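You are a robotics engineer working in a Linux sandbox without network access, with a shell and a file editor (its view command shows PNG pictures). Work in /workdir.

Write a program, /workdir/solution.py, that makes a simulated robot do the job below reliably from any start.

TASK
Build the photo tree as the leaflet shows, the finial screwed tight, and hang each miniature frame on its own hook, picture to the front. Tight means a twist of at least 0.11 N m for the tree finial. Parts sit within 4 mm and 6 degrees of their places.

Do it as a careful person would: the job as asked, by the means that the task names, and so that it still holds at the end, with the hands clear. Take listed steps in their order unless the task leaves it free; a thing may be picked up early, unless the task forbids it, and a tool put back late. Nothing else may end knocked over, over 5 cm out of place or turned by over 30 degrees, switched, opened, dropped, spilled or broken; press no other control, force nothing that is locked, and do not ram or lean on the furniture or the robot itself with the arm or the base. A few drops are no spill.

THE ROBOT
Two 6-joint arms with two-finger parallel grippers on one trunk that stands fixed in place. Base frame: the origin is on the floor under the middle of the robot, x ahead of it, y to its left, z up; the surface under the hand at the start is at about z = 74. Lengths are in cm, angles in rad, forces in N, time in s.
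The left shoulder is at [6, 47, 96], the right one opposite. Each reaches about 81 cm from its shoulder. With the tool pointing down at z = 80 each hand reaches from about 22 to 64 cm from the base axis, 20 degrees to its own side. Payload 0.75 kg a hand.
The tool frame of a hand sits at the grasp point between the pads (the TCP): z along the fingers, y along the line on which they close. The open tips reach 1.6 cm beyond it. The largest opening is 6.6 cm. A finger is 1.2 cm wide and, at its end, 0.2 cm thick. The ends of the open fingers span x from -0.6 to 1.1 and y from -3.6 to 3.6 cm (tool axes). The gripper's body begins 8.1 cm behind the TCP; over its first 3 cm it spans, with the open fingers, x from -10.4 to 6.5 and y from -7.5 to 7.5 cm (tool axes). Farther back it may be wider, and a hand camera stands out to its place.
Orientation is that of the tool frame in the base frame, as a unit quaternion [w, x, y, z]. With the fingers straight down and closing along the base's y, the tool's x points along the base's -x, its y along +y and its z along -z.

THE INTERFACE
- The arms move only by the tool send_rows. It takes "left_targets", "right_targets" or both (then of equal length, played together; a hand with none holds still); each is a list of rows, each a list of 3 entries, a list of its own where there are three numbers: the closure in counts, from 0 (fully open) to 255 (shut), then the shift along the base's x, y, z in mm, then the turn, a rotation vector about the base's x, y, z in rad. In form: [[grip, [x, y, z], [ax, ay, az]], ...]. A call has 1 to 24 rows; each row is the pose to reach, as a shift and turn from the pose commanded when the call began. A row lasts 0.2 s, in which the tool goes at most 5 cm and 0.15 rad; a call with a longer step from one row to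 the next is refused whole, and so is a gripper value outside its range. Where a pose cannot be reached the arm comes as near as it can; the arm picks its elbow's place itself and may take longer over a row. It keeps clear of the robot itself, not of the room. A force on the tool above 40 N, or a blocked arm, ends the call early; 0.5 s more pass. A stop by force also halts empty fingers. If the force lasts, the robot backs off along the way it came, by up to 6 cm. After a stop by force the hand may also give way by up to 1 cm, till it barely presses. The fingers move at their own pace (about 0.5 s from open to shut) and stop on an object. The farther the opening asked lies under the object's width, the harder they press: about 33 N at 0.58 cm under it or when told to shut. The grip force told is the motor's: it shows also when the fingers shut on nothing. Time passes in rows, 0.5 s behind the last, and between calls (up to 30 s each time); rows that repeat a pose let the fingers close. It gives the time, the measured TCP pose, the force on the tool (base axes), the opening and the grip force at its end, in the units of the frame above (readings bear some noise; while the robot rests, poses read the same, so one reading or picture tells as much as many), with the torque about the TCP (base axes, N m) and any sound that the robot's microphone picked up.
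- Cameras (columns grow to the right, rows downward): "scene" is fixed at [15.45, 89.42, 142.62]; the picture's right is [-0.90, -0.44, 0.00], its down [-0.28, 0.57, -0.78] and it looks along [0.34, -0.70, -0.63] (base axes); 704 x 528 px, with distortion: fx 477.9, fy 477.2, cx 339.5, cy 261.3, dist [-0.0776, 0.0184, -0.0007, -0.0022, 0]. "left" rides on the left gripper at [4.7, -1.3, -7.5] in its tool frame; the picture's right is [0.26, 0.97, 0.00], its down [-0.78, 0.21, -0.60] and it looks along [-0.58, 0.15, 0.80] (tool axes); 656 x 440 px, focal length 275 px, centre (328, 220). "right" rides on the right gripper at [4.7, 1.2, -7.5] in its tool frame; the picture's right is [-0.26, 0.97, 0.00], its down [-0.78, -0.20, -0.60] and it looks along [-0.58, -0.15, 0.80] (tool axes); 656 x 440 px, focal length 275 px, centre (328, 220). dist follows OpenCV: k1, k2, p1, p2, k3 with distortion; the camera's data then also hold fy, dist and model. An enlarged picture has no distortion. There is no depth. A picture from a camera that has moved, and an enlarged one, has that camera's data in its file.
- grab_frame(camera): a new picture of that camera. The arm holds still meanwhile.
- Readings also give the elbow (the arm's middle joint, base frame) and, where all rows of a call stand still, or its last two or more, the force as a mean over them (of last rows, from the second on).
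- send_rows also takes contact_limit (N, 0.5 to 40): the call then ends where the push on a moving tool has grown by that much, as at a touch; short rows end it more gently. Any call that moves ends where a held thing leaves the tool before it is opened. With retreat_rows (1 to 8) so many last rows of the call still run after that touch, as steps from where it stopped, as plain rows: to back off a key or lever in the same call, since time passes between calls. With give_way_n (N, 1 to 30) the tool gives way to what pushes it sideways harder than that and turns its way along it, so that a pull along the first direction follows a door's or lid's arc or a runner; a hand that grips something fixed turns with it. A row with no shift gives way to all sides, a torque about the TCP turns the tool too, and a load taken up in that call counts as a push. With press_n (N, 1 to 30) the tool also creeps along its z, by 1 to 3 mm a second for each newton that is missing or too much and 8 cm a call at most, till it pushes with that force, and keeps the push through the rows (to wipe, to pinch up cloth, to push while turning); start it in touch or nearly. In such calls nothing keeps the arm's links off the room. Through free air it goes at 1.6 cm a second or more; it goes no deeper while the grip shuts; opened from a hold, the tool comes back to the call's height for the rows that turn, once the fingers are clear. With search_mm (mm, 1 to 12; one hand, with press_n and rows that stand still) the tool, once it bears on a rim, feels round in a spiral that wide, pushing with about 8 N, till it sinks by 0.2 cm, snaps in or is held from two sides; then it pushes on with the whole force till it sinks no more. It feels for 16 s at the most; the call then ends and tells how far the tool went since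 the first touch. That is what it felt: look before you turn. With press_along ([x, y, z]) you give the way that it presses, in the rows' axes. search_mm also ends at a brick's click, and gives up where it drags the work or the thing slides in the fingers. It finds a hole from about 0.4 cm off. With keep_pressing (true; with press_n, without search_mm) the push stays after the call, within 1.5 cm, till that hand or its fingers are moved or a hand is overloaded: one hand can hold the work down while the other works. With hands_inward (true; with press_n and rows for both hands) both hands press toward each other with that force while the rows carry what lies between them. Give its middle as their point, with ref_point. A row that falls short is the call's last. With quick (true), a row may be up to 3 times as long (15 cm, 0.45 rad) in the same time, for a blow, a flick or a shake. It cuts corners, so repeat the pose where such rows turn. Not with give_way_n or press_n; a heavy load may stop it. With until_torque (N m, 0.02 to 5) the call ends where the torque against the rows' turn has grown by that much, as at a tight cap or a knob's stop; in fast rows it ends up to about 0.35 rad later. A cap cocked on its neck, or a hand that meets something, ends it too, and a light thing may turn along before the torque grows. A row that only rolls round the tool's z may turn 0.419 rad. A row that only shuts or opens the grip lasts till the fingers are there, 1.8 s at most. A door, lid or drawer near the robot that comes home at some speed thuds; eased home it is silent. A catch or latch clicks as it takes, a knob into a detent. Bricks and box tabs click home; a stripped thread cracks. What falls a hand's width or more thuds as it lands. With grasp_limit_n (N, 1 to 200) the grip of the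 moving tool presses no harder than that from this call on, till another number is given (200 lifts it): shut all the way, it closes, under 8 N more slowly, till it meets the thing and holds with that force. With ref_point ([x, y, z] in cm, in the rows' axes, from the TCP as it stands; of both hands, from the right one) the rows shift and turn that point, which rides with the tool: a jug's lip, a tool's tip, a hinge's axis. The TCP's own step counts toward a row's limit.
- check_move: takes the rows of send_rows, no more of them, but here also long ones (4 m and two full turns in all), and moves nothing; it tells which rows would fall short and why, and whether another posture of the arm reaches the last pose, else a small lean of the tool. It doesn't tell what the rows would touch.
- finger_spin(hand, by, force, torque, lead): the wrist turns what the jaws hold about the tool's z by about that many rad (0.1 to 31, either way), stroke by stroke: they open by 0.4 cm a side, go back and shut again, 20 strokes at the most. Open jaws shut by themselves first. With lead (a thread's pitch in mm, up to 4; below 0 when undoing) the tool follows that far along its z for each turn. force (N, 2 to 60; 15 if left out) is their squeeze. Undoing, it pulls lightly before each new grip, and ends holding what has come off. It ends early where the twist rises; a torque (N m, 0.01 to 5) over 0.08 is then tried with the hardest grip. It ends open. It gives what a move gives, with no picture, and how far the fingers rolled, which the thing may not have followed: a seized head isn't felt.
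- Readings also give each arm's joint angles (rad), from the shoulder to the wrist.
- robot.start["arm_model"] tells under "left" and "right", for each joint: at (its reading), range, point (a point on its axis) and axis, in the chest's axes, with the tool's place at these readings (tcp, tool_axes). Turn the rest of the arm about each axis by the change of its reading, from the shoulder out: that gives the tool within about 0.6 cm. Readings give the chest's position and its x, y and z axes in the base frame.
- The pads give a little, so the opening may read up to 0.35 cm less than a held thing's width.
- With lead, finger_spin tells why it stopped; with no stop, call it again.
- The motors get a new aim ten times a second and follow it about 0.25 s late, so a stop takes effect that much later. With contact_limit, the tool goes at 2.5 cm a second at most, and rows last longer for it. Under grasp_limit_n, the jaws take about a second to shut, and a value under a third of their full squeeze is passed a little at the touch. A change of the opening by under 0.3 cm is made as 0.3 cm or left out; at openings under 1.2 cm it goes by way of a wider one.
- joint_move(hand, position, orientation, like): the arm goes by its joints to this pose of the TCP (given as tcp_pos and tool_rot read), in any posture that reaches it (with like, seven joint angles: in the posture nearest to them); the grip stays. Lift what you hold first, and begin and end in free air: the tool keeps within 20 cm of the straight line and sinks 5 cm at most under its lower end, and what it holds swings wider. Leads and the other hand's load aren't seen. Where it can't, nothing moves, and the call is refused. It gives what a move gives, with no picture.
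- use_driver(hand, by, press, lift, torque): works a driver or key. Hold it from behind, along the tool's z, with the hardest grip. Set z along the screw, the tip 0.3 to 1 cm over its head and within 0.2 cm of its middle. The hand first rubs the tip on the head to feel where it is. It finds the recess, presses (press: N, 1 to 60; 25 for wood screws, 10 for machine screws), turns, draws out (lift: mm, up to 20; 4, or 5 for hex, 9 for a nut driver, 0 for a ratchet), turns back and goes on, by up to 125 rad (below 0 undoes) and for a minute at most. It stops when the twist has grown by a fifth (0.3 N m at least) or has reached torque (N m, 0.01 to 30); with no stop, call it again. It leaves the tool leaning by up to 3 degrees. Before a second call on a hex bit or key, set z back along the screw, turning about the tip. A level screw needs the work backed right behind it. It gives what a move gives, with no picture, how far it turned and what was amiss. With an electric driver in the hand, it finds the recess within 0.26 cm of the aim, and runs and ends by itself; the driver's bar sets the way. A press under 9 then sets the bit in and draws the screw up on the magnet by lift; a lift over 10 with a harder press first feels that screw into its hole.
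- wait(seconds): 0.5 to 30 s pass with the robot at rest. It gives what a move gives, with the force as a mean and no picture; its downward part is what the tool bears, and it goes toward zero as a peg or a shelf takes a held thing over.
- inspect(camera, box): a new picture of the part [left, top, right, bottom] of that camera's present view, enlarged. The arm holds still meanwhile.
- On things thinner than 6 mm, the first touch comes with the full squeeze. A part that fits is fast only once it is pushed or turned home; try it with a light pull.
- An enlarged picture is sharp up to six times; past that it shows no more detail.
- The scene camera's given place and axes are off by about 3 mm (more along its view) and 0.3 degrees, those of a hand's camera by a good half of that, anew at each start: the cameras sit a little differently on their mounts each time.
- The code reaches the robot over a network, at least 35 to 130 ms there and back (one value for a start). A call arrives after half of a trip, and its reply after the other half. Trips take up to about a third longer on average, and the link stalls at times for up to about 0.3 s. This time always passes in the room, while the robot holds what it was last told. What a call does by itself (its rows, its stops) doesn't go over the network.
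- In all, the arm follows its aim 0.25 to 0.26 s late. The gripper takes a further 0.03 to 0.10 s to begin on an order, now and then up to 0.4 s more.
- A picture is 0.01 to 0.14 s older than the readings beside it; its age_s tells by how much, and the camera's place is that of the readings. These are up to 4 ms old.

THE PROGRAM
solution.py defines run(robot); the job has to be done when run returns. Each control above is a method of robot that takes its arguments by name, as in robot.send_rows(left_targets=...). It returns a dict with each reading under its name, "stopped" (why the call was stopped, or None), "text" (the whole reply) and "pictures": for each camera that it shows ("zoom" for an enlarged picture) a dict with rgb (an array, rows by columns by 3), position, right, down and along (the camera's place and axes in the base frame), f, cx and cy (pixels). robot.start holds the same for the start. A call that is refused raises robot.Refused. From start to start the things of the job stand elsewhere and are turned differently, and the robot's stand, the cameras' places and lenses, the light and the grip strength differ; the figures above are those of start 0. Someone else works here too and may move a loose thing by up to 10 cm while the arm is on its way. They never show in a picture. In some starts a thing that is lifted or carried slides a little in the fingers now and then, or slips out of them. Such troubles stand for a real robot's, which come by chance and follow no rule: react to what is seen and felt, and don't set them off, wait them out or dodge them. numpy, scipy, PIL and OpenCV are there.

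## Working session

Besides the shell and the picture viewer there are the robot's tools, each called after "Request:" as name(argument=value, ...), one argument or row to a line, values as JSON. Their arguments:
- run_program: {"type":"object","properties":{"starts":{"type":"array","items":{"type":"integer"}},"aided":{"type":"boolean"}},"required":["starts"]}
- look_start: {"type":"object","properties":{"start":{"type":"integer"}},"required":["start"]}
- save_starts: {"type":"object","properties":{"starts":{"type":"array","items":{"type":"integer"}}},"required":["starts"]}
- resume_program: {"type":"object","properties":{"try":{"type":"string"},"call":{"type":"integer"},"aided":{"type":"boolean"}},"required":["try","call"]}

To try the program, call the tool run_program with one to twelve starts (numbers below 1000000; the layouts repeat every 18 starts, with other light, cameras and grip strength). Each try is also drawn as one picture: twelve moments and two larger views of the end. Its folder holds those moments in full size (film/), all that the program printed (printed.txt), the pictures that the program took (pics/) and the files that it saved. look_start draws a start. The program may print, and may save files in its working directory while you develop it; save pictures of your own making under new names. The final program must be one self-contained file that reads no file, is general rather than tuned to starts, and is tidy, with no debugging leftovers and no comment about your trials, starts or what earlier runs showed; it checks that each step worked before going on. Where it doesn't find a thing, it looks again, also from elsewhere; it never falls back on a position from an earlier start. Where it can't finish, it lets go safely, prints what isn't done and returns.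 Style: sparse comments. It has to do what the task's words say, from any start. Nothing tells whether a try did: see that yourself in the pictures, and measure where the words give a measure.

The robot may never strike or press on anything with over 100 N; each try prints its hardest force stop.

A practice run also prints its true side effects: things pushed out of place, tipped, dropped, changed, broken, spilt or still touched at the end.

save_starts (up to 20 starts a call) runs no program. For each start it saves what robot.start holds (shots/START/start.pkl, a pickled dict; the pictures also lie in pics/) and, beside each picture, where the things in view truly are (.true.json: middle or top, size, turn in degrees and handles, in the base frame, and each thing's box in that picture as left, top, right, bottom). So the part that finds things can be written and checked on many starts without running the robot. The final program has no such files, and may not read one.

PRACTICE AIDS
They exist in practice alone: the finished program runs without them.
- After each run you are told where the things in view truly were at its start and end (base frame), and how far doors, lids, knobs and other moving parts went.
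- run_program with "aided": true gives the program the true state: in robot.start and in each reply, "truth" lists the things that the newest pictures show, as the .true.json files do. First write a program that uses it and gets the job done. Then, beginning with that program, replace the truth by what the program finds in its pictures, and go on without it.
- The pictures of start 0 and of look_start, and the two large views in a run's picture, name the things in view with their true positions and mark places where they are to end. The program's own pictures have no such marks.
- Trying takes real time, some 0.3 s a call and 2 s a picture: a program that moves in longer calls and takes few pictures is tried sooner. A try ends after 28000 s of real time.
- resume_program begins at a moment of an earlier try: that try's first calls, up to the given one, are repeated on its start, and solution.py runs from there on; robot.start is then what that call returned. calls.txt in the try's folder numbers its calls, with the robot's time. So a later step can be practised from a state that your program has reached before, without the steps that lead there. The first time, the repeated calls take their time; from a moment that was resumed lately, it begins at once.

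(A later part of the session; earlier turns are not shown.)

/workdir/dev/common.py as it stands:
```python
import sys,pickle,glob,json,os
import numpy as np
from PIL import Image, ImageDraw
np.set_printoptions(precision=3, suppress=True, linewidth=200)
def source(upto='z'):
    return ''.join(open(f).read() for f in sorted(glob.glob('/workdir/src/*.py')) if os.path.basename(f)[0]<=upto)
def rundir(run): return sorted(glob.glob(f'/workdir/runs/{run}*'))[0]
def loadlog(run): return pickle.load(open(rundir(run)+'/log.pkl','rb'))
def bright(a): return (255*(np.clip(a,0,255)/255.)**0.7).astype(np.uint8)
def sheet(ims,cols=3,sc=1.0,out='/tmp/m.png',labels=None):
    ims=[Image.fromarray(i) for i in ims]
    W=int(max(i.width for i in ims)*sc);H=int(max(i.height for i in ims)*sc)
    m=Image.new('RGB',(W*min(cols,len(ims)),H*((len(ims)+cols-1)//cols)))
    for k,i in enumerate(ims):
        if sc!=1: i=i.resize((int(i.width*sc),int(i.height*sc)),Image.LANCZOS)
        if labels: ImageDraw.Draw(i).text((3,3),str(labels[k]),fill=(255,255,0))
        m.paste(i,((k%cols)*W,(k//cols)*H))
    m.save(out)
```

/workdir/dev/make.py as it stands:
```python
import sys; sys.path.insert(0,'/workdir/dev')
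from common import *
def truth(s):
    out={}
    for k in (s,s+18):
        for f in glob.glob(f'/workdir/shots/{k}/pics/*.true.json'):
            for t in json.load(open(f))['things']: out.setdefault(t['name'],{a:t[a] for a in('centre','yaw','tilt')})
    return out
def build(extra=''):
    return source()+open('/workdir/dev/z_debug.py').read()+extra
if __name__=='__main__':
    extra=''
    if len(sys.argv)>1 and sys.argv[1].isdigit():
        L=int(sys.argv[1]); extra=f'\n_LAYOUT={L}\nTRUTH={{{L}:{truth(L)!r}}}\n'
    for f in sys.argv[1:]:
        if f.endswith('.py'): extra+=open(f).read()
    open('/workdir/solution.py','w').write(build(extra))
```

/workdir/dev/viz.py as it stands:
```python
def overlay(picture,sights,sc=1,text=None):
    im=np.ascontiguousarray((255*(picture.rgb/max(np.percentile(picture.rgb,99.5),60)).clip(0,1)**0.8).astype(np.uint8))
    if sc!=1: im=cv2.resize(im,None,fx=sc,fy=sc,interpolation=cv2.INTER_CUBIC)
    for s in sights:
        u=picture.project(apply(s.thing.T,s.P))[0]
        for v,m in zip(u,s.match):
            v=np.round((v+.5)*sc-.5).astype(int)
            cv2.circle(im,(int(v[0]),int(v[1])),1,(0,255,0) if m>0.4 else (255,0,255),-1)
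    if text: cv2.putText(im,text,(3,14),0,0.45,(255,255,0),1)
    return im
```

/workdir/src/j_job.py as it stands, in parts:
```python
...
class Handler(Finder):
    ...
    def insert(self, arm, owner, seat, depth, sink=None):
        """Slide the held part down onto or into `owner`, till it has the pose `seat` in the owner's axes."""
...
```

Request:
run_program(
  starts=[4],
)

```text
start 4: the program ran to its end; ended at 194 s after 153 calls; force stops 0; side effects: none; picture: runs/014_start4/film.png
truly, at the start (base frame, cm): plain trunk piece middle [49.8, 17.4, 79.1], turned -96.0 degrees; long branch middle [41.1, 36.9, 77.5], turned -6.0 degrees; plain trunk piece middle [42.8, 18.1, 79.1], turned -96.0 degrees; middle branch middle [44.5, 30.6, 77.5], turned -6.0 degrees; threaded trunk piece middle [35.8, 18.7, 78.8], turned -96.0 degrees; short branch middle [48.4, 24.1, 77.5], turned -6.0 degrees; title plate middle [33.6, -40.5, 76.0], turned -86.0 degrees; red miniature frame middle [42.1, -39.9, 78.6], turned -86.0 degrees; blue miniature frame middle [50.0, -31.0, 78.6], turned -86.0 degrees; green miniature frame middle [42.7, -48.2, 78.6], turned -86.0 degrees; yellow miniature frame middle [50.6, -39.3, 78.6], turned -86.0 degrees; white miniature frame middle [51.1, -47.6, 78.6], turned -86.0 degrees; purple miniature frame middle [41.5, -31.6, 78.6], turned -86.0 degrees; tree finial middle [27.7, 21.8, 76.1], turned 52.0 degrees; tree foot middle [45.0, -8.0, 75.8], turned -90.0 degrees; miniature board middle [41.1, -40.0, 74.8], turned -86.0 degrees
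truly, at the end (base frame, cm): plain trunk piece middle [49.8, 17.4, 79.1], turned -96.0 degrees; long branch middle [41.1, 36.9, 77.5], turned -6.0 degrees; plain trunk piece middle [42.8, 18.1, 79.1], turned -96.0 degrees; middle branch middle [44.5, 30.6, 77.5], turned -6.0 degrees; threaded trunk piece middle [35.8, 18.7, 78.8], turned -96.0 degrees; short branch middle [48.4, 24.1, 77.5], turned -6.0 degrees; title plate middle [33.6, -40.5, 76.0], turned -86.0 degrees; red miniature frame middle [42.1, -39.9, 78.6], turned -86.0 degrees; blue miniature frame middle [50.0, -31.0, 78.6], turned -86.0 degrees; green miniature frame middle [42.7, -48.2, 78.6], turned -86.0 degrees; yellow miniature frame middle [50.6, -39.3, 78.6], turned -86.0 degrees; white miniature frame middle [51.1, -47.6, 78.6], turned -86.0 degrees; purple miniature frame middle [41.5, -31.6, 78.6], turned -86.0 degrees; tree finial middle [27.7, 21.8, 76.1], turned 52.0 degrees; tree foot middle [45.0, -8.0, 75.8], turned -90.0 degrees; branch board middle [40.2, 27.9, 75.4], turned -96.0 degrees
calls 153 wall 85 cpu 1
```

```bash
cd /workdir; cat runs/014_start4/notes.txt | cut -d' ' -f2-
```

```text
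5 1.5
   0 -0.2 -0.0 -0.2 -0.4 -0.6 -0.7 -0.9 -0.7 -1.7 -1.8 -2.0 -1.8 -1.8 -1.8 -1.8 -1.8 -2.0 -2.4 -2.4 -2.4 -2.4 -2.4 -2.4 -1.8 -1.8 -1.8 -1.7 -1.7 -1.4 -1.4
   1 -0.9 -1.6 -2.7 -2.9 -3.5 -4.2 -5.0 -5.4 -5.8 -6.7 -7.1 -7.8 -8.1 -8.4 -8.8 -9.5 -9.8 -10.0 -10.8 -10.9 -11.4 -11.5 -13.2 -13.5 -14.1 -14.5 -15.1 -15.4 -15.5 -16.1
   2  1.0  4.6  6.2  6.2  6.9  7.4  8.4 13.7 13.6 14.0 13.8 13.7 13.6 13.5 12.9 13.4 13.1 14.1 15.1 15.1 15.2 15.2 20.7 20.8 20.8 20.9 20.9 20.8 20.5 20.8
   3  0.1 -0.0  0.0 -0.1 -0.1 -0.2 -0.2 -3.7 -1.9 -1.9 -2.0 -1.7 -1.4 -1.4 -1.4 -1.3 -1.4 -1.5 -3.6 -3.6 -3.6 -3.7 -3.4 -5.4 -5.4 -5.4 -5.3 -5.3 -5.2 -5.2
   4 -2.2 -3.0 -3.8 -3.7 -3.7 -3.8 -4.5 -14.1 -13.1 -12.3 -12.2 -12.7 -12.3 -12.2 -12.4 -12.9 -12.9 -12.2 -12.8 -12.8 -12.4 -12.4 -16.6 -16.4 -16.2 -16.3 -16.3 -16.2 -16.4 -16.7
   5 -0.0  0.0 -0.8 -0.9 -0.9 -0.9 -1.0  6.2  6.0  5.9  5.9  6.3  9.6  9.6  9.6  9.6  9.6  9.5  9.5  9.5  9.5  9.4  9.5  6.4  6.4  6.4  6.2  6.2  6.3  6.3
4 1.5
   0 -0.0 -0.0  0.1  0.3  0.4  0.5  0.4  0.4  0.5  0.5  0.4  0.5  1.0  1.1  1.0  1.1  1.1  1.4  1.4  0.9  0.6  0.6  0.3  0.5  0.9  0.9  0.9  0.8  0.6  0.2
   1 -0.4 -0.3 -0.8 -1.1 -1.8 -1.9 -2.1 -2.4 -2.4 -2.9 -3.1 -3.2 -4.0 -4.2 -4.7 -5.0 -4.6 -4.7 -5.0 -4.8 -4.9 -4.8 -5.1 -5.9 -5.9 -6.1 -6.1 -6.3 -6.5 -5.9
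   2 -0.2 -1.7 -2.6 -2.7 -2.1 -1.9 -1.8 -6.1 -6.7 -6.4 -6.3 -5.3 -5.1 -5.4 -4.4 -4.3 -5.7 -5.7 -5.9 -5.8 -6.0 -6.8 -6.9 -4.2 -4.1 -3.8 -4.1 -4.3 -7.0 -9.3
   3 -0.2 -0.2 -0.0 -0.5 -0.5 -0.5 -0.5  3.3  3.5  3.5  3.4  3.3  1.6  1.6  1.6  1.6  1.6  1.5  1.5  5.0  5.4  5.5  5.4  3.0  1.7  1.8  1.6  1.5  1.6  2.0
   4  6.0  7.4  6.8  6.9  6.8  6.9  7.1 18.2 18.3 18.0 18.1 16.1 20.8 20.7 20.1 20.3 21.6 21.4 21.5 23.6 23.6 23.5 23.2  9.4  9.7 10.0  9.6  9.5 11.6 13.1
   5 -6.1 -6.1 -6.1 -6.0 -6.0 -6.0 -6.0 -13.0 -12.9 -12.9 -13.0 -12.9 -12.8 -12.8 -12.8 -12.8 -12.8 -12.8 -12.8 -12.9 -13.0 -13.0 -13.0 -12.9 -12.8 -12.8 -12.8 -12.8 -12.9 -13.0
3 1.5
   0 -0.6 -0.6 -0.7 -0.8 -0.8 -0.9 -0.8 -0.7 -0.8 -1.1 -1.2 -1.1 -0.9 -1.1 -1.1 -1.0 -1.0 -1.3 -1.4 -1.5 -1.5 -1.7 -1.6 -1.6 -1.5 -1.7 -1.7 -2.2 -2.5 -2.6
   1 -0.3 -0.4 -0.4 -0.5 -0.9 -1.6 -1.6 -1.2 -1.4 -1.9 -2.0 -1.6 -1.6 -1.4 -1.3 -0.8 -0.9 -0.6 -0.7 -0.7 -0.8 -1.2 -0.8 -0.9 -0.8 -1.1 -0.9 -1.1 -1.7 -1.9
   2  0.1 -0.3 -0.4 -0.2  0.7  1.9  1.7  0.8  1.4  1.8  1.4 -0.2 -0.2 -1.5 -2.6 -4.0 -4.4 -4.9 -5.1 -5.3 -5.1 -4.9 -5.6 -5.3 -5.1 -4.3 -4.1 -3.5 -3.3 -3.5
   3  3.8  3.8  3.6  3.5  3.5  3.8  3.9 10.9 11.6 15.7 15.7 15.8 15.8 20.4 20.6 20.5 20.5 20.7 20.7 20.6 20.3 20.2 11.9 11.6 11.7 11.6 11.4 11.4  3.5  3.4
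   4 -1.8 -2.0 -4.0 -3.8 -4.6 -6.1 -6.3 -5.5 -8.0 -9.0 -7.5 -6.3 -6.3 -5.6 -2.8 -2.6 -2.8 -2.6 -2.7 -2.8 -2.5 -2.1 -2.9 -2.9 -2.8 -2.8 -2.5 -1.9 -1.5 -1.6
   5  0.2  0.2  0.2  0.1  0.1  0.2  0.2  0.1  0.0 -0.1 -0.1 -0.1 -0.0  0.2  0.2  0.2  0.2  0.2  0.2  0.1  0.1  0.1  0.2 -0.1 -0.1 -0.1 -0.2  0.1  0.2  0.1
0 1
   0  0.5  0.7  2.5  3.3  3.4  4.2  5.6  5.9  7.4  7.5  7.9  9.7  9.8 12.3 12.4 12.6 12.7 12.7 12.8 12.5 12.5 12.4 12.1 11.7  9.0  8.8  8.2  5.0  4.8  3.1
   1 -0.1 -0.2 -0.1  0.0  0.1  0.1  0.1  0.4  0.7  0.4  0.4  0.3  0.3  0.2  0.4  0.3  0.4  0.2  0.4  0.4  0.8  0.7  0.8  0.8  1.2  1.6  1.3  0.7  0.9  0.9
   2 -0.1  0.0  0.4  0.5  0.6 -0.1 -0.4 -1.1 -2.1 -1.2 -0.9 -0.1  0.1  0.5  0.3  0.2  0.1 -0.0 -0.7 -0.6 -1.4 -1.6 -1.6 -2.2 -2.8 -3.6 -2.7 -0.4  0.1  0.1
   3 -1.4 -1.5 -1.3 -2.2 -1.9 -1.9 -2.1 -2.0 -2.1 -2.0 -2.1 -2.5 -2.4 -4.1 -4.0 -4.0 -3.9 -3.9 -3.9 -4.0 -4.0 -4.0 -4.1 -4.2 -3.7 -3.7 -3.9 -0.3 -0.1  0.0
   4  0.0  0.2  0.3  0.3  0.5 -0.2 -0.4 -0.2  0.6 -0.3 -0.1 -0.3 -0.2  0.1 -0.0 -0.1 -0.2 -0.2  0.0  0.1  1.1  1.0  1.0  0.5  0.8  1.6  0.8 -0.7 -0.2 -0.2
   5  0.1 -0.2  1.8  1.9  1.9 -0.1 -0.1 -0.1  0.2  0.2 -0.2 -0.2 -0.2  1.6  1.6  1.7  1.7  1.7  1.7  1.6  1.6  1.6  1.5  1.8 -1.1 -1.2 -1.3 -1.6 -1.5 -1.4
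2 2
   0 -0.1 -0.1 -0.7 -0.8 -0.9 -1.2 -1.0 -1.2 -1.3 -1.3 -1.2 -1.3 -1.5 -1.1 -1.1 -1.2 -1.4 -1.4 -1.6 -1.6 -1.4 -1.7 -1.3 -1.2 -1.2 -1.4 -1.9 -1.9 -1.8 -1.7
   1 -0.1 -0.9 -0.9 -1.1 -1.3 -1.4 -1.6 -1.8 -1.1 -1.3 -1.2 -1.7 -2.1 -1.9 -2.0 -1.9 -1.3 -1.4 -1.9 -1.9 -2.1 -1.4 -1.5 -1.4 -1.3 -1.5 -2.3 -2.3 -2.1 -1.1
   2  1.8  4.9  7.2 15.5 15.8 19.3 19.6 20.5 19.4 19.3 22.3 27.7 32.0 31.4 31.4 31.3 29.7 29.8 30.7 29.6 26.4 24.3 20.5 19.8 19.4 18.6 12.9 12.6 10.4  7.5
   3 -0.0 -0.0  0.4  0.2  0.1  0.1 -0.3 -0.4 -0.2 -0.2 -0.0 -0.4 -0.4 -1.8 -1.8 -1.8 -1.9 -2.3 -2.4 -2.2 -3.8 -4.4 -4.3 -1.8 -1.8 -2.1 -2.3 -2.3 -2.2  0.7
   4 -2.1 -4.4 -6.4 -11.0 -10.7 -10.9 -10.7 -10.8 -2.1 -2.0 -4.0 -7.4 -11.1 -2.6 -2.5 -2.6  0.2 -5.4 -6.0 -5.6 -2.6 -2.0 -1.9 -1.7 -1.9 -2.6 -2.2 -2.5 -2.4 -0.8
   5 -0.0 -0.0 -0.1 -0.1 -0.2 -0.2 -0.2 -0.2 -0.1 -0.1 -0.0 -0.1 -0.1  0.0  0.0 -0.0 -0.0 -0.0 -0.1 -0.1 -0.0 -0.1 -0.0 -0.0 -0.0 -0.1 -0.3 -0.3 -0.3  0.2
```

```bash
cd /workdir; python3 dev/make.py 4
```

```text
(no output)
```

Request:
run_program(
  starts=[4],
)

```text
start 4: the program ran to its end; ended at 546 s after 375 calls; force stops 0; side effects: pt branch2 is still touched; picture: runs/015_start4/film.png
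truly, at the start (base frame, cm): plain trunk piece middle [49.8, 17.4, 79.1], turned -96.0 degrees; long branch middle [41.1, 36.9, 77.5], turned -6.0 degrees; plain trunk piece middle [42.8, 18.1, 79.1], turned -96.0 degrees; middle branch middle [44.5, 30.6, 77.5], turned -6.0 degrees; threaded trunk piece middle [35.8, 18.7, 78.8], turned -96.0 degrees; short branch middle [48.4, 24.1, 77.5], turned -6.0 degrees; title plate middle [33.6, -40.5, 76.0], turned -86.0 degrees; red miniature frame middle [42.1, -39.9, 78.6], turned -86.0 degrees; blue miniature frame middle [50.0, -31.0, 78.6], turned -86.0 degrees; green miniature frame middle [42.7, -48.2, 78.6], turned -86.0 degrees; yellow miniature frame middle [50.6, -39.3, 78.6], turned -86.0 degrees; white miniature frame middle [51.1, -47.6, 78.6], turned -86.0 degrees; purple miniature frame middle [41.5, -31.6, 78.6], turned -86.0 degrees; tree finial middle [27.7, 21.8, 76.1], turned 52.0 degrees; tree foot middle [45.0, -8.0, 75.8], turned -90.0 degrees; miniature board middle [41.1, -40.0, 74.8], turned -86.0 degrees
truly, at the end (base frame, cm): plain trunk piece middle [35.5, 2.3, 88.0], turned 179.0 degrees; long branch middle [34.6, 2.3, 84.0], turned -91.0 degrees; plain trunk piece middle [35.4, 2.3, 80.5], turned 179.0 degrees; middle branch middle [34.6, 2.3, 91.5], turned -91.0 degrees; threaded trunk piece middle [35.5, 2.3, 95.2], turned -92.0 degrees; short branch middle [34.5, 2.3, 101.0], turned -92.0 degrees; title plate middle [33.6, -40.5, 76.0], turned -86.0 degrees; red miniature frame middle [42.1, -39.9, 78.6], turned -86.0 degrees; blue miniature frame middle [50.0, -31.0, 78.6], turned -86.0 degrees; green miniature frame middle [42.7, -48.2, 78.6], turned -86.0 degrees; yellow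 miniature frame middle [50.6, -39.3, 78.6], turned -86.0 degrees; white miniature frame middle [51.1, -47.6, 78.6], turned -86.0 degrees; purple miniature frame middle [41.5, -31.6, 78.6], turned -86.0 degrees; tree finial middle [27.7, 21.8, 76.1], turned 52.0 degrees; tree foot middle [35.4, 2.3, 75.8], turned -91.0 degrees; branch board middle [40.3, 27.9, 75.4], turned -96.0 degrees
run(_Rec(robot))
    ~~~~^^^^^^^^^^^^^
  File "solution.py", line 1340, in run
    Job(robot).build()
    ~~~~~~~~~~~~~~~~^^
  File "solution.py", line 1333, in build
    self.stack(p["short"], p["threaded trunk"], TRUNK_TOP, 2.2)
    ~~~~~~~~~~^^^^^^^^^^^^^^^^^^^^^^^^^^^^^^^^^^^^^^^^^^^^^^^^^
  File "solution.py", line 1300, in stack
    self.insert(arm, owner, seats[goals.index(goal)], depth)
    ~~~~~~~~~~~^^^^^^^^^^^^^^^^^^^^^^^^^^^^^^^^^^^^^^^^^^^^^
  File "solution.py", line 1263, in insert
    raise Trouble(f"the {part.name} does not go in")
<run_path>.Trouble: the short does not go in

calls 375 wall 523 cpu 29
```

```bash
cd /workdir; cat runs/015_start4/notes.txt | cut -c1-150 | head -120
```

```text
[8] fingers 0.94 [ 4.7  -1.34 -7.51] [ 21. -12.  11. -31. -34.  40.]
[12] fingers 0.94 [ 4.7  -1.35 -7.53] [ 19. -11.   9. -32. -38.  39.]
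[16] fingers 0.82 [ 4.87  1.21 -7.81] [  6. -21.  14. -18. -27.   6.]
[20] fingers 0.79 [ 4.9   1.22 -7.86] [  4.  -7.   1. -19. -28.   1.]
[26] confirm foot 0.75 doubt 0.06
[30] confirm foot 0.79 doubt 0.05
[36] grip miss [-0.6 -0.8 -0.7 -0.5  0.6 -0. ]
[37] gripped foot 0.88 0.9
[38] drag [ 5.9 -8.3 -4.5 -1.  -0.1 -0.3] [-10.1, -21.2, 0.4]
[39] drag [-3.  -0.5 -4.6 -1.7 -0.3  0. ] [-12.0, -22.4, -2.9]
[45] foot [-4.5 -6.6  0.   0.  -0.  -1.2]
[45] plan lower trunk left goal [ 0.    0.42 -0.91]
[49] confirm lower trunk 0.65 doubt 0.05
[52] confirm lower trunk 0.68 doubt 0.05
[53] grip miss [ 0.2  0.6 -0.  -0.1  0.  -0.2]
[54] gripped lower trunk 0.78 0.9
[57] in hand lower trunk 0.72 [-0.4  0.3 -0.5  0.1 -0.3 -0. ]
[57] plan lower trunk left goal [-0.    0.42 -0.91]
[64] hover [-0.4  0.2 18.3 -0.1 -0.  -0.1]
[67] seen  [-0.6  0.4 18.5  0.1  0.1 -0.2] doubt 0.037
[69] ready [-0.1 -0.1 17.8  0.3 -0.2  0.3]
[70]   down [ 1.6 -0.3 17.6  0.1 -0.3  0.1] [-10.8, 12.3, 0.1] [-2.   1.2 -0.5  0.6 -0.3 -2.7]
[71]   down [-0.  -0.6 14.1 -0.1  0.1 -0.1] [-1.4, 0.3, 4.1] [-2.2  1.1  1.4  1.3 -3.3 -2.8]
[72]   down [ 0.  -0.1 10.4 -0.1  0.1 -0.3] [-1.0, 0.3, 4.5] [-2.1  1.   2.5  2.2 -6.8 -1.9]
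[73]   down [ 0.7  0.5  8.3  0.1 -0.2  0.2] [1.5, -1.8, 6.8] [-2.2  1.2  2.6  2.1 -6.5 -3.7]
[74]   down [ 0.4  0.2  4.3  0.1 -0.3  0.2] [1.7, -1.6, 5.8] [-2.2  1.3  1.5 -0.3 -2.8 -2.5]
[75]   down [ 0.7  0.3  0.7 -0.1 -0.   0.1] [-8.5, 8.9, 2.4] [-2.2  1.2 -0.  -0.2 -4.  -4.1]
[76]   down [ 2.   0.5  0.7  0.  -0.3 -0.1] [-1.0, 1.3, 7.9] [-2.2  1.4  2.1 -0.4 -7.1 -4.2]
[77]   down [ 3.2  1.5  0.7  0.2 -0.6  0. ] [1.6, -1.2, 12.6] [-2.2  1.6  2.9 -4.5 -6.5 -2.4]
[82] seated lower trunk 0.80 [-0.1  0.1 -0.2 -0.1  0.2  0.2]
[82] plan long left goal [ 0.  0. -1.]
[86] confirm long 0.85 doubt 0.05
[90] confirm long 0.82 doubt 0.04
[96] grip miss [ 0.4 -0.3  0.3 -0.  -0.1 -0.1]
[97] gripped long 2.13 2.19
[100] in hand long 0.85 [ 0.1 -0.5  1.4  0.2 -0.3  0.1]
[100] plan long left goal [-0. -0. -1.]
[107] hover [-2.  -1.5 29.  -0.3  0.5  0.1]
[109] seen  [-1.7 -1.5 29.1 -0.4  0.6 -0.1] doubt 0.055
[114] ready [-0.1  0.2 29.9 -0.1  0.2  0. ]
[115]   down [-0.8 -1.1 27.5 -0.1  0.2 -0. ] [11.0, -14.5, 10.8] [ 0.9  1.1  1.  -1.2 -4.5  0.9]
[116]   down [ 0.3 -0.4 27.3  0.1 -0.1 -0. ] [3.3, -7.4, 12.0] [-1.3  1.4  1.6 -1.1 -7.7  0.9]
[117]   down [ 1.   0.5 27.5  0.3 -0.4 -0. ] [7.8, -13.0, 15.3] [-1.6  1.7  1.8 -0.8 -7.6  1.1]
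[121] hover [ 0.3  0.4 31.1 -0.1  0.1  0. ]
[123] seen  [ 0.3  0.4 31.1 -0.1  0.2 -0.2] doubt 0.053
[131] ready [ 0.  -0.1 29.4  0.2 -0.3 -0. ]
[132]   down [-0.4 -0.  27.2 -0.2  0.3  0. ] [-9.6, 13.4, -0.9] [-0.8  1.   0.9  0.9 -5.3 -0.9]
[133]   down [ 0.4  0.5 22.2 -0.2  0.3  0. ] [-5.5, 10.2, 1.6] [  1.1   0.5   3.5   0.9 -10.2  -0.9]
[134]   down [ 1.1  0.2 15.7  0.1 -0.2  0. ] [13.2, -19.2, -1.5] [ 0.9 -1.   2.9  0.3 -5.5 -1. ]
[135]   down [-0.6  0.6 12.3  0.  -0.1  0.1] [2.5, -4.5, 4.0] [ 0.   1.   2.4 -1.3 -4.6 -0.5]
[136]   down [-1.3  0.1  9.  -0.  -0.1  0.1] [2.6, -4.2, 3.9] [ 1.7  1.2  1.  -1.4 -3.3 -0.5]
[137]   down [-0.1 -0.2  4.3 -0.2  0.2  0.1] [-10.8, 16.6, 0.7] [ 1.6  1.   0.1 -1.3 -5.7 -2. ]
[138]   down [ 2.6  1.6  2.9  0.3 -0.4 -0.1] [2.2, -4.0, 5.0] [ 1.5  1.   2.9 -1.1 -6.  -1.4]
[139]   down [ 1.   0.7 -1.   0.1 -0.2 -0.1] [4.0, -7.3, 9.1] [-0.8  0.9  3.7 -1.  -5.6 -1.3]
[140]   down [ 1.   0.9 -1.1  0.3 -0.4 -0.2] [8.6, -14.1, 13.4] [-0.7  1.2  3.8 -1.1 -5.4 -0.3]
[141]   down [ 0.8  0.8 -1.1  0.3 -0.5  0.2] [6.4, -10.7, 13.9] [ 1.2  1.7  3.  -1.7 -3.3  0.1]
[146] seated long 0.92 [ 0.2  0.3 -0.3  0.4 -0.6  0.1]
[146] plan upper trunk left goal [ 0.    0.42 -0.91]
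[149] confirm upper trunk 0.66 doubt 0.05
[152] confirm upper trunk 0.71 doubt 0.04
[153] grip miss [-0.4  0.3  0.   0.3 -0.1 -0.2]
[154] gripped upper trunk 0.78 0.9
[157] in hand upper trunk 0.73 [-0.8  0.3 -0.1 -0.3 -0.1 -0.7]
[157] plan upper trunk left goal [ 0.    0.43 -0.9 ]
[164] hover [ 0.8 -1.  19.4 -0.3 -0.1 -0.1]
[167] seen  [ 0.2 -0.8 19.1 -0.2 -0.1  0.1] doubt 0.039
[175] ready [ 0.8 -0.4 18.9  0.1 -0.3 -0. ]
[176]   down [-0.4  0.4 17.   0.1 -0.2  0.4] [2.3, -1.3, 4.5] [-0.9  1.2  0.5 -1.3  0.4 -1.4]
[177]   down [-0.4 -0.1 11.3 -0.4  0.   0.3] [-8.8, 9.1, -0.1] [ 0.3  1.  -0.8 -2.2 -1.4 -1.8]
[178]   down [ 0.5  1.5  8.2  0.3 -0.1  0. ] [3.3, -2.6, 5.3] [ 1.   1.   1.2 -0.9 -0.2 -2. ]
[179]   down [ 0.5 -0.8  4.1 -0.  -0.2  0. ] [2.6, -2.5, 5.3] [ 0.7  1.1  0.2 -1.9  1.6 -0.5]
[180]   down [ 0.8 -0.2  0.4 -0.  -0.2  0.1] [3.5, -4.1, 8.6] [-0.7  1.2  0.5 -4.6  0.5  0. ]
[181]   down [ 2.1  1.   0.1  0.1 -0.5  0.3] [0.6, -0.7, 9.4] [-0.6  1.4  1.6 -6.9 -0.4 -2.5]
[182]   down [ 2.5  1.3  0.1  0.2 -0.6  0.3] [-0.2, -1.0, 11.1] [ 1.   1.6  2.2 -9.2  1.1 -4.3]
[187] seated upper trunk 0.81 [ 0.   0.2  0.3  0.1  0.  -0.5]
[187] plan middle left goal [ 0.17  0.   -0.98]
[190] confirm middle 0.74 doubt 0.04
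[193] confirm middle 0.80 doubt 0.04
[199] grip miss [-0.2  0.4 -0.6  0.3  0.5 -0.2]
[200] gripped middle 2.13 2.19
[203] in hand middle 0.83 [-0.9  0.7  1.2  0.3 -0.2  0.1]
[203] plan middle left goal [ 0.16  0.01 -0.99]
[210] hover [-0.3  0.  30.7 -0.1  0.1  0. ]
[213] seen  [-0.4 -0.3 30.8 -0.1  0.1 -0.2] doubt 0.040
[221] ready [ 0.4 -0.1 31.4  0.1 -0.4  0.1]
[222]   down [-0.1  0.9 28.6  0.3  0.2  0.1] [-0.2, 2.6, 2.5] [ 0.3  1.1  0.3  0.2  2.2 -0.9]
[223]   down [ 1.5  1.  25.5  0.1 -0.2  0.1] [0.7, -3.4, 5.3] [-1.1  0.9  2.4  1.2 -1.4 -2.5]
[224]   down [ 0.7  0.5 23.8  0.  -0.2 -0.1] [10.9, -15.0, 1.6] [-0.7 -0.9  4.  -0.5 -4.1 -1. ]
[225]   down [-0.3 -0.5 18.7 -0.1 -0.1 -0.1] [13.2, -15.8, 1.6] [ 1.  -0.8  2.9 -2.1 -2.   2.1]
[226]   down [-0.6 -1.1 14.3 -0.2  0.2 -0.1] [0.1, 1.0, 3.1] [ 0.6  0.8  2.8 -2.5 -4.1  2.1]
[227]   down [ 0.7  0.2 12.   0.1 -0.1  0.2] [1.7, -3.5, 5.3] [-1.   0.9  3.6 -2.3 -5.1  0.1]
[228]   down [-0.3 -0.3  7.6  0.  -0.   0.2] [3.5, -4.2, 5.5] [-1.1  1.   2.7 -2.3 -3.4 -3. ]
[229]   down [ 0.2  0.4  3.9  0.3 -0.3 -0.2] [2.1, -3.1, 5.6] [-1.   1.2  1.5 -2.4  0.8 -0.5]
[230]   down [-0.7 -0.4 -0.3 -0.1  0.2 -0. ] [-5.9, 7.7, 0.8] [-1.   1.2  1.6 -2.5 -2.8  0.9]
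[231]   down [ 2.1  1.4 -0.5  0.4 -0.5  0.4] [4.6, -5.8, 12.4] [-1.3  1.3  2.9  1.6 -2.  -2.5]
[232]   down [ 0.8  0.2 -0.7  0.2 -0.4 -0. ] [1.7, -2.3, 11.9] [-1.3  1.6  3.   0.5  1.5 -2. ]
[237] seated middle 0.80 [ 0.1  0.1 -0.4  0.5 -1.  -0.2]
[237] plan threaded trunk left goal [ 0.42 -0.   -0.91]
[241] confirm threaded trunk 0.65 doubt 0.04
[246] confirm threaded trunk 0.64 doubt 0.04
[248] grip miss [ 0.1 -0.7  0.1 -0.1 -0.1  0.1]
[249] gripped threaded trunk 0.78 0.9
[252] in hand threaded trunk 0.80 [-0.7  0.5  0.1 -0.1 -0.2 -0.1]
[252] plan threaded trunk left goal [ 0.42 -0.   -0.91]
[259] hover [-1.4  1.3 17.8  0.   0.3  0.1]
[262] seen  [-2.1  1.3 18.3  0.1  0.4 -0.1] doubt 0.034
[270] ready [ 1.2 -0.5 19.   0.1 -0.6 -0. ]
[271]   down [-0.9  0.6 15.  -0.   0.3  0.2] [-5.6, 6.2, -0.6] [ 1.5  0.7 -0.1 -2.6 -1.2  0.3]
[272]   down [ 0.5  0.  14.6 -0.1 -0.1  0.3] [10.8, -13.5, 4.2] [ 1.6 -0.8  2.9  1.1 -5.8 -5.1]
[273]   down [ 0.5 -1.5  8.1 -0.2 -0.1 -0.6] [-5.9, 6.1, -1.5] [ 1.6  0.8  1.5 -4.1 -3.7  2. ]
[274]   down [ 0.1 -0.4  4.7 -0.2 -0.1  0.1] [2.2, -2.9, 5.5] [ 1.8  0.8  1.8 -5.5 -4.9  1.1]
[275]   down [ 0.1  0.5  0.8  0.1 -0.1  0.1] [2.7, -2.9, 6.0] [ 2.1  0.9  1.4 -5.3 -3.  -0.5]
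[276]   down [ 3.6  0.9  0.4  0.2 -0.9  0.2] [-0.4, 0.1, 6.2] [ 1.9  1.1  1.9 -3.2  0.9 -1. ]
[277]   down [ 1.8 -0.3  0.1  0.  -0.5  0.2] [2.5, -2.1, 8.7] [-0.9  1.3  2.4 -6.2  1.  -1.8]
[282] seated threaded trunk 0.73 [ 0.   0.3 -0.3 -0.1  0.  -0.5]
[282] plan short left goal [ 0.17  0.   -0.98]
[285] confirm short 0.77 doubt 0.05
[288] confirm short 0.74 doubt 0.04
[292] grip miss [-0.2  0.2 -0.5  0.   0.4  0.2]
[293] gripped short 2.13 2.19
```

```bash
cd /workdir; cat runs/015_start4/notes.txt | cut -c1-130 | sed -n 121,150p; ls runs/015_start4 runs/015_start4/film; V= C=2 python3 dev/replay.py 015 302-305 2>&1 | tail -3
```

```text
[296] in hand short 0.79 [-0.3  0.2  0.7  0.2 -0.5 -0.1]
[296] plan short left goal [ 0.16  0.   -0.99]
[301] hover [-0.2 -0.3 26.8  0.1 -0.1  0. ]
[304] seen  [-0.2 -0.7 26.9  0.1  0.1  0.1] doubt 0.055
[309] ready [ 0.1 -0.  23.9  0.1 -0.3 -0.1]
[310]   down [ 0.1 -0.4 18.9 -0.   0.  -0.1] [4.3, -5.6, 6.8] [ 1.3  0.9  0.2 -1.3  0.1  2. ]
[311]   down [-0.3 -0.1 15.7 -0.   0.2  0.2] [13.9, -17.5, 6.7] [-1.2 -0.9  1.9  0.2 -3.7  0.1]
[312]   down [-0.1  0.5 10.7 -0.2  0.   0.3] [13.6, -18.4, 6.1] [-0.5 -1.   2.  -0.1 -3.7 -2.5]
[313]   down [-0.1  0.6  4.6 -0.   0.  -0. ] [16.3, -20.5, 5.5] [ 1.3 -1.1  1.3 -0.9 -1.6 -1.7]
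[314]   down [ 0.1  0.6  4.6  0.3 -0.3 -0.1] [15.5, -19.1, 7.1] [ 1.5 -0.9  2.  -0.8 -2.1 -0.5]
[315]   down [ 1.3  0.3  4.2  0.4 -0.5 -0.1] [9.6, -11.0, 16.0] [ 1.   1.1  2.3 -0.8 -0.1  1.6]
[317] hover [ 0.1  0.3 26.5 -0.2  0.3  0. ]
[320] seen  [-0.3 -0.1 26.8 -0.2  0.4  0.1] doubt 0.054
[328] ready [-0.  -0.3 20.2 -0.2  0.1  0.2]
[329]   down [ 0.3  0.7 17.8  0.1 -0.1 -0. ] [14.6, -19.2, 6.7] [ 1.2 -1.1  2.4 -1.2 -2.8 -0.6]
[330]   down [-0.4 -0.1 12.7 -0.   0.  -0.1] [16.7, -20.2, 5.2] [ 1.4 -1.   1.  -1.1 -0.6  0.4]
[331]   down [-0.2  0.2 11.2  0.1 -0.  -0. ] [5.6, -6.5, -1.9] [ 1.4 -0.9  2.3 -0.2 -3.7  0.4]
[332]   down [ 1.4  0.1  8.2  0.1 -0.3  0. ] [0.4, -2.1, 7.2] [ 1.   0.8  2.8  0.  -2.5  0.2]
[333]   down [-0.1 -0.2  8.3  0.1 -0.4 -0.1] [13.3, -18.8, 8.6] [-0.4 -0.5  2.9 -2.7 -2.7  0.2]
[334]   down [ 0.5 -0.2  8.1  0.4 -0.6 -0.1] [9.8, -12.4, 17.2] [ 0.5  1.4  1.6 -3.   1.3  2. ]
[337] hover [-0.7  0.2 25.9  0.  -0.   0. ]
[340] seen  [-0.3 -0.3 26.1  0.1 -0.1 -0. ] doubt 0.055
[348] ready [ 0.4  1.4 24.   0.5  0.  -0.1]
[349]   down [-1.3 -1.5 19.1 -0.2  0.3 -0. ] [16.0, -20.7, 6.9] [-1.2 -0.7 -0.9  0.8 -1.2 -0.2]
[350]   down [-0.7 -2.  15.3 -0.4  0.2 -0. ] [2.8, -6.0, 6.3] [-1.6  0.9  0.6 -0.8 -4.4 -1.6]
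[351]   down [-0.1 -0.2 10.8  0.  -0.2 -0. ] [13.7, -18.7, 5.1] [-1.3 -0.6 -1.1 -2.5 -0.2 -0.7]
[352]   down [-0.3 -0.2  8.1  0.  -0.1  0. ] [5.0, -6.3, 9.7] [ 1.   1.   0.5 -2.7 -0.7 -0.9]
[353]   down [ 0.3 -0.   7.8  0.2 -0.4  0. ] [5.9, -5.7, 12.2] [ 0.9  1.3  1.2 -2.9 -1.  -0.7]
[354]   down [ 0.6 -0.2  8.   0.3 -0.4  0. ] [10.5, -14.1, 18.7] [ 0.6  1.6  1.5 -3.  -0.6 -0.7]
[356] hover [ 0.2  0.1 25.5 -0.4  0.4 -0.2]
runs/015_start4:
calls.txt
film
film.png
log.pkl
notes.txt
pics
printed.txt
solution.py

runs/015_start4/film:
00_0s.png
01_27s.png
02_48s.png
03_82s.png
04_108s.png
05_141s.png
06_175s.png
07_218s.png
08_275s.png
09_365s.png
10_455s.png
11_546s.png
DIVERGED at 251 grab_frame send_rows
```

View /tmp/m.png

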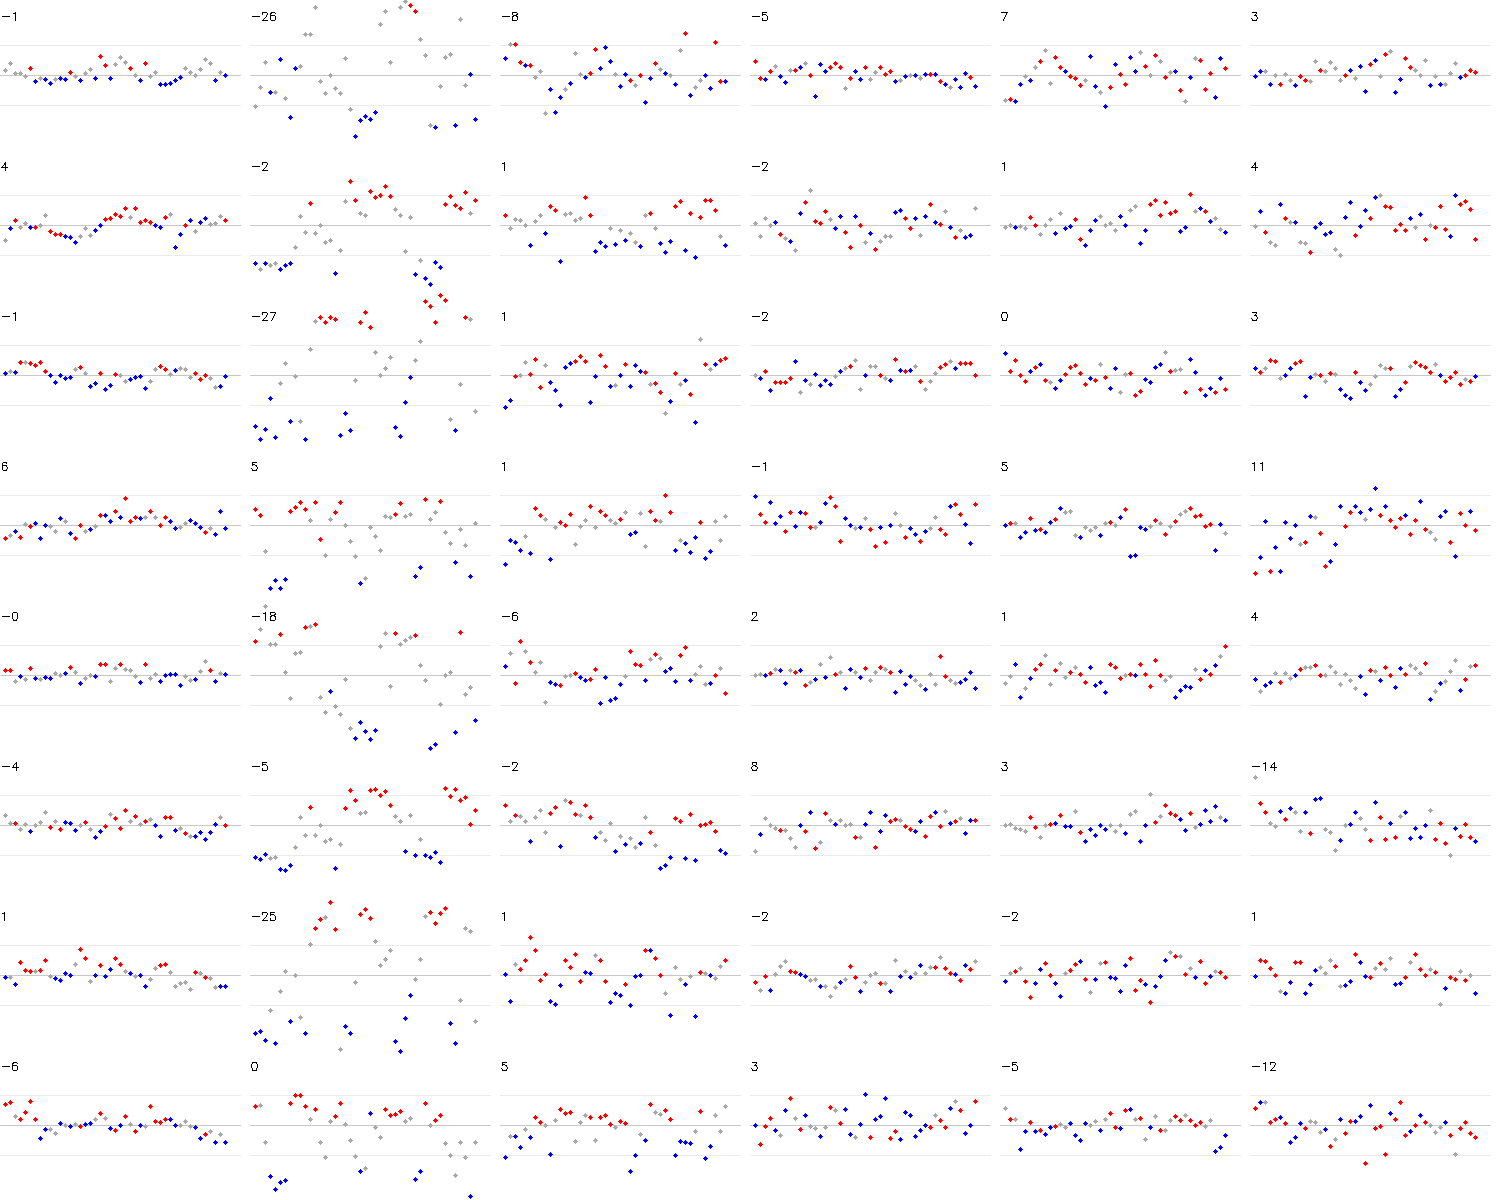

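```bash
cd /workdir; ls runs/015_start4/pics/*.png | tail -8; python3 - <<'E'
import sys; sys.path.insert(0,'/workdir/dev')
from common import *
fs=sorted(glob.glob('runs/015_start4/pics/*.png'))[-3:]+['runs/015_start4/film/11_546s.png']
sheet([bright(np.array(Image.open(f).convert('RGB'))) for f in fs],2)
E
```

```text
runs/015_start4/pics/361_zoom.png
runs/015_start4/pics/362_zoom.png
runs/015_start4/pics/381_left.png
runs/015_start4/pics/382_zoom.png
runs/015_start4/pics/383_zoom.png
runs/015_start4/pics/401_left.png
runs/015_start4/pics/402_zoom.png
runs/015_start4/pics/403_zoom.png
```

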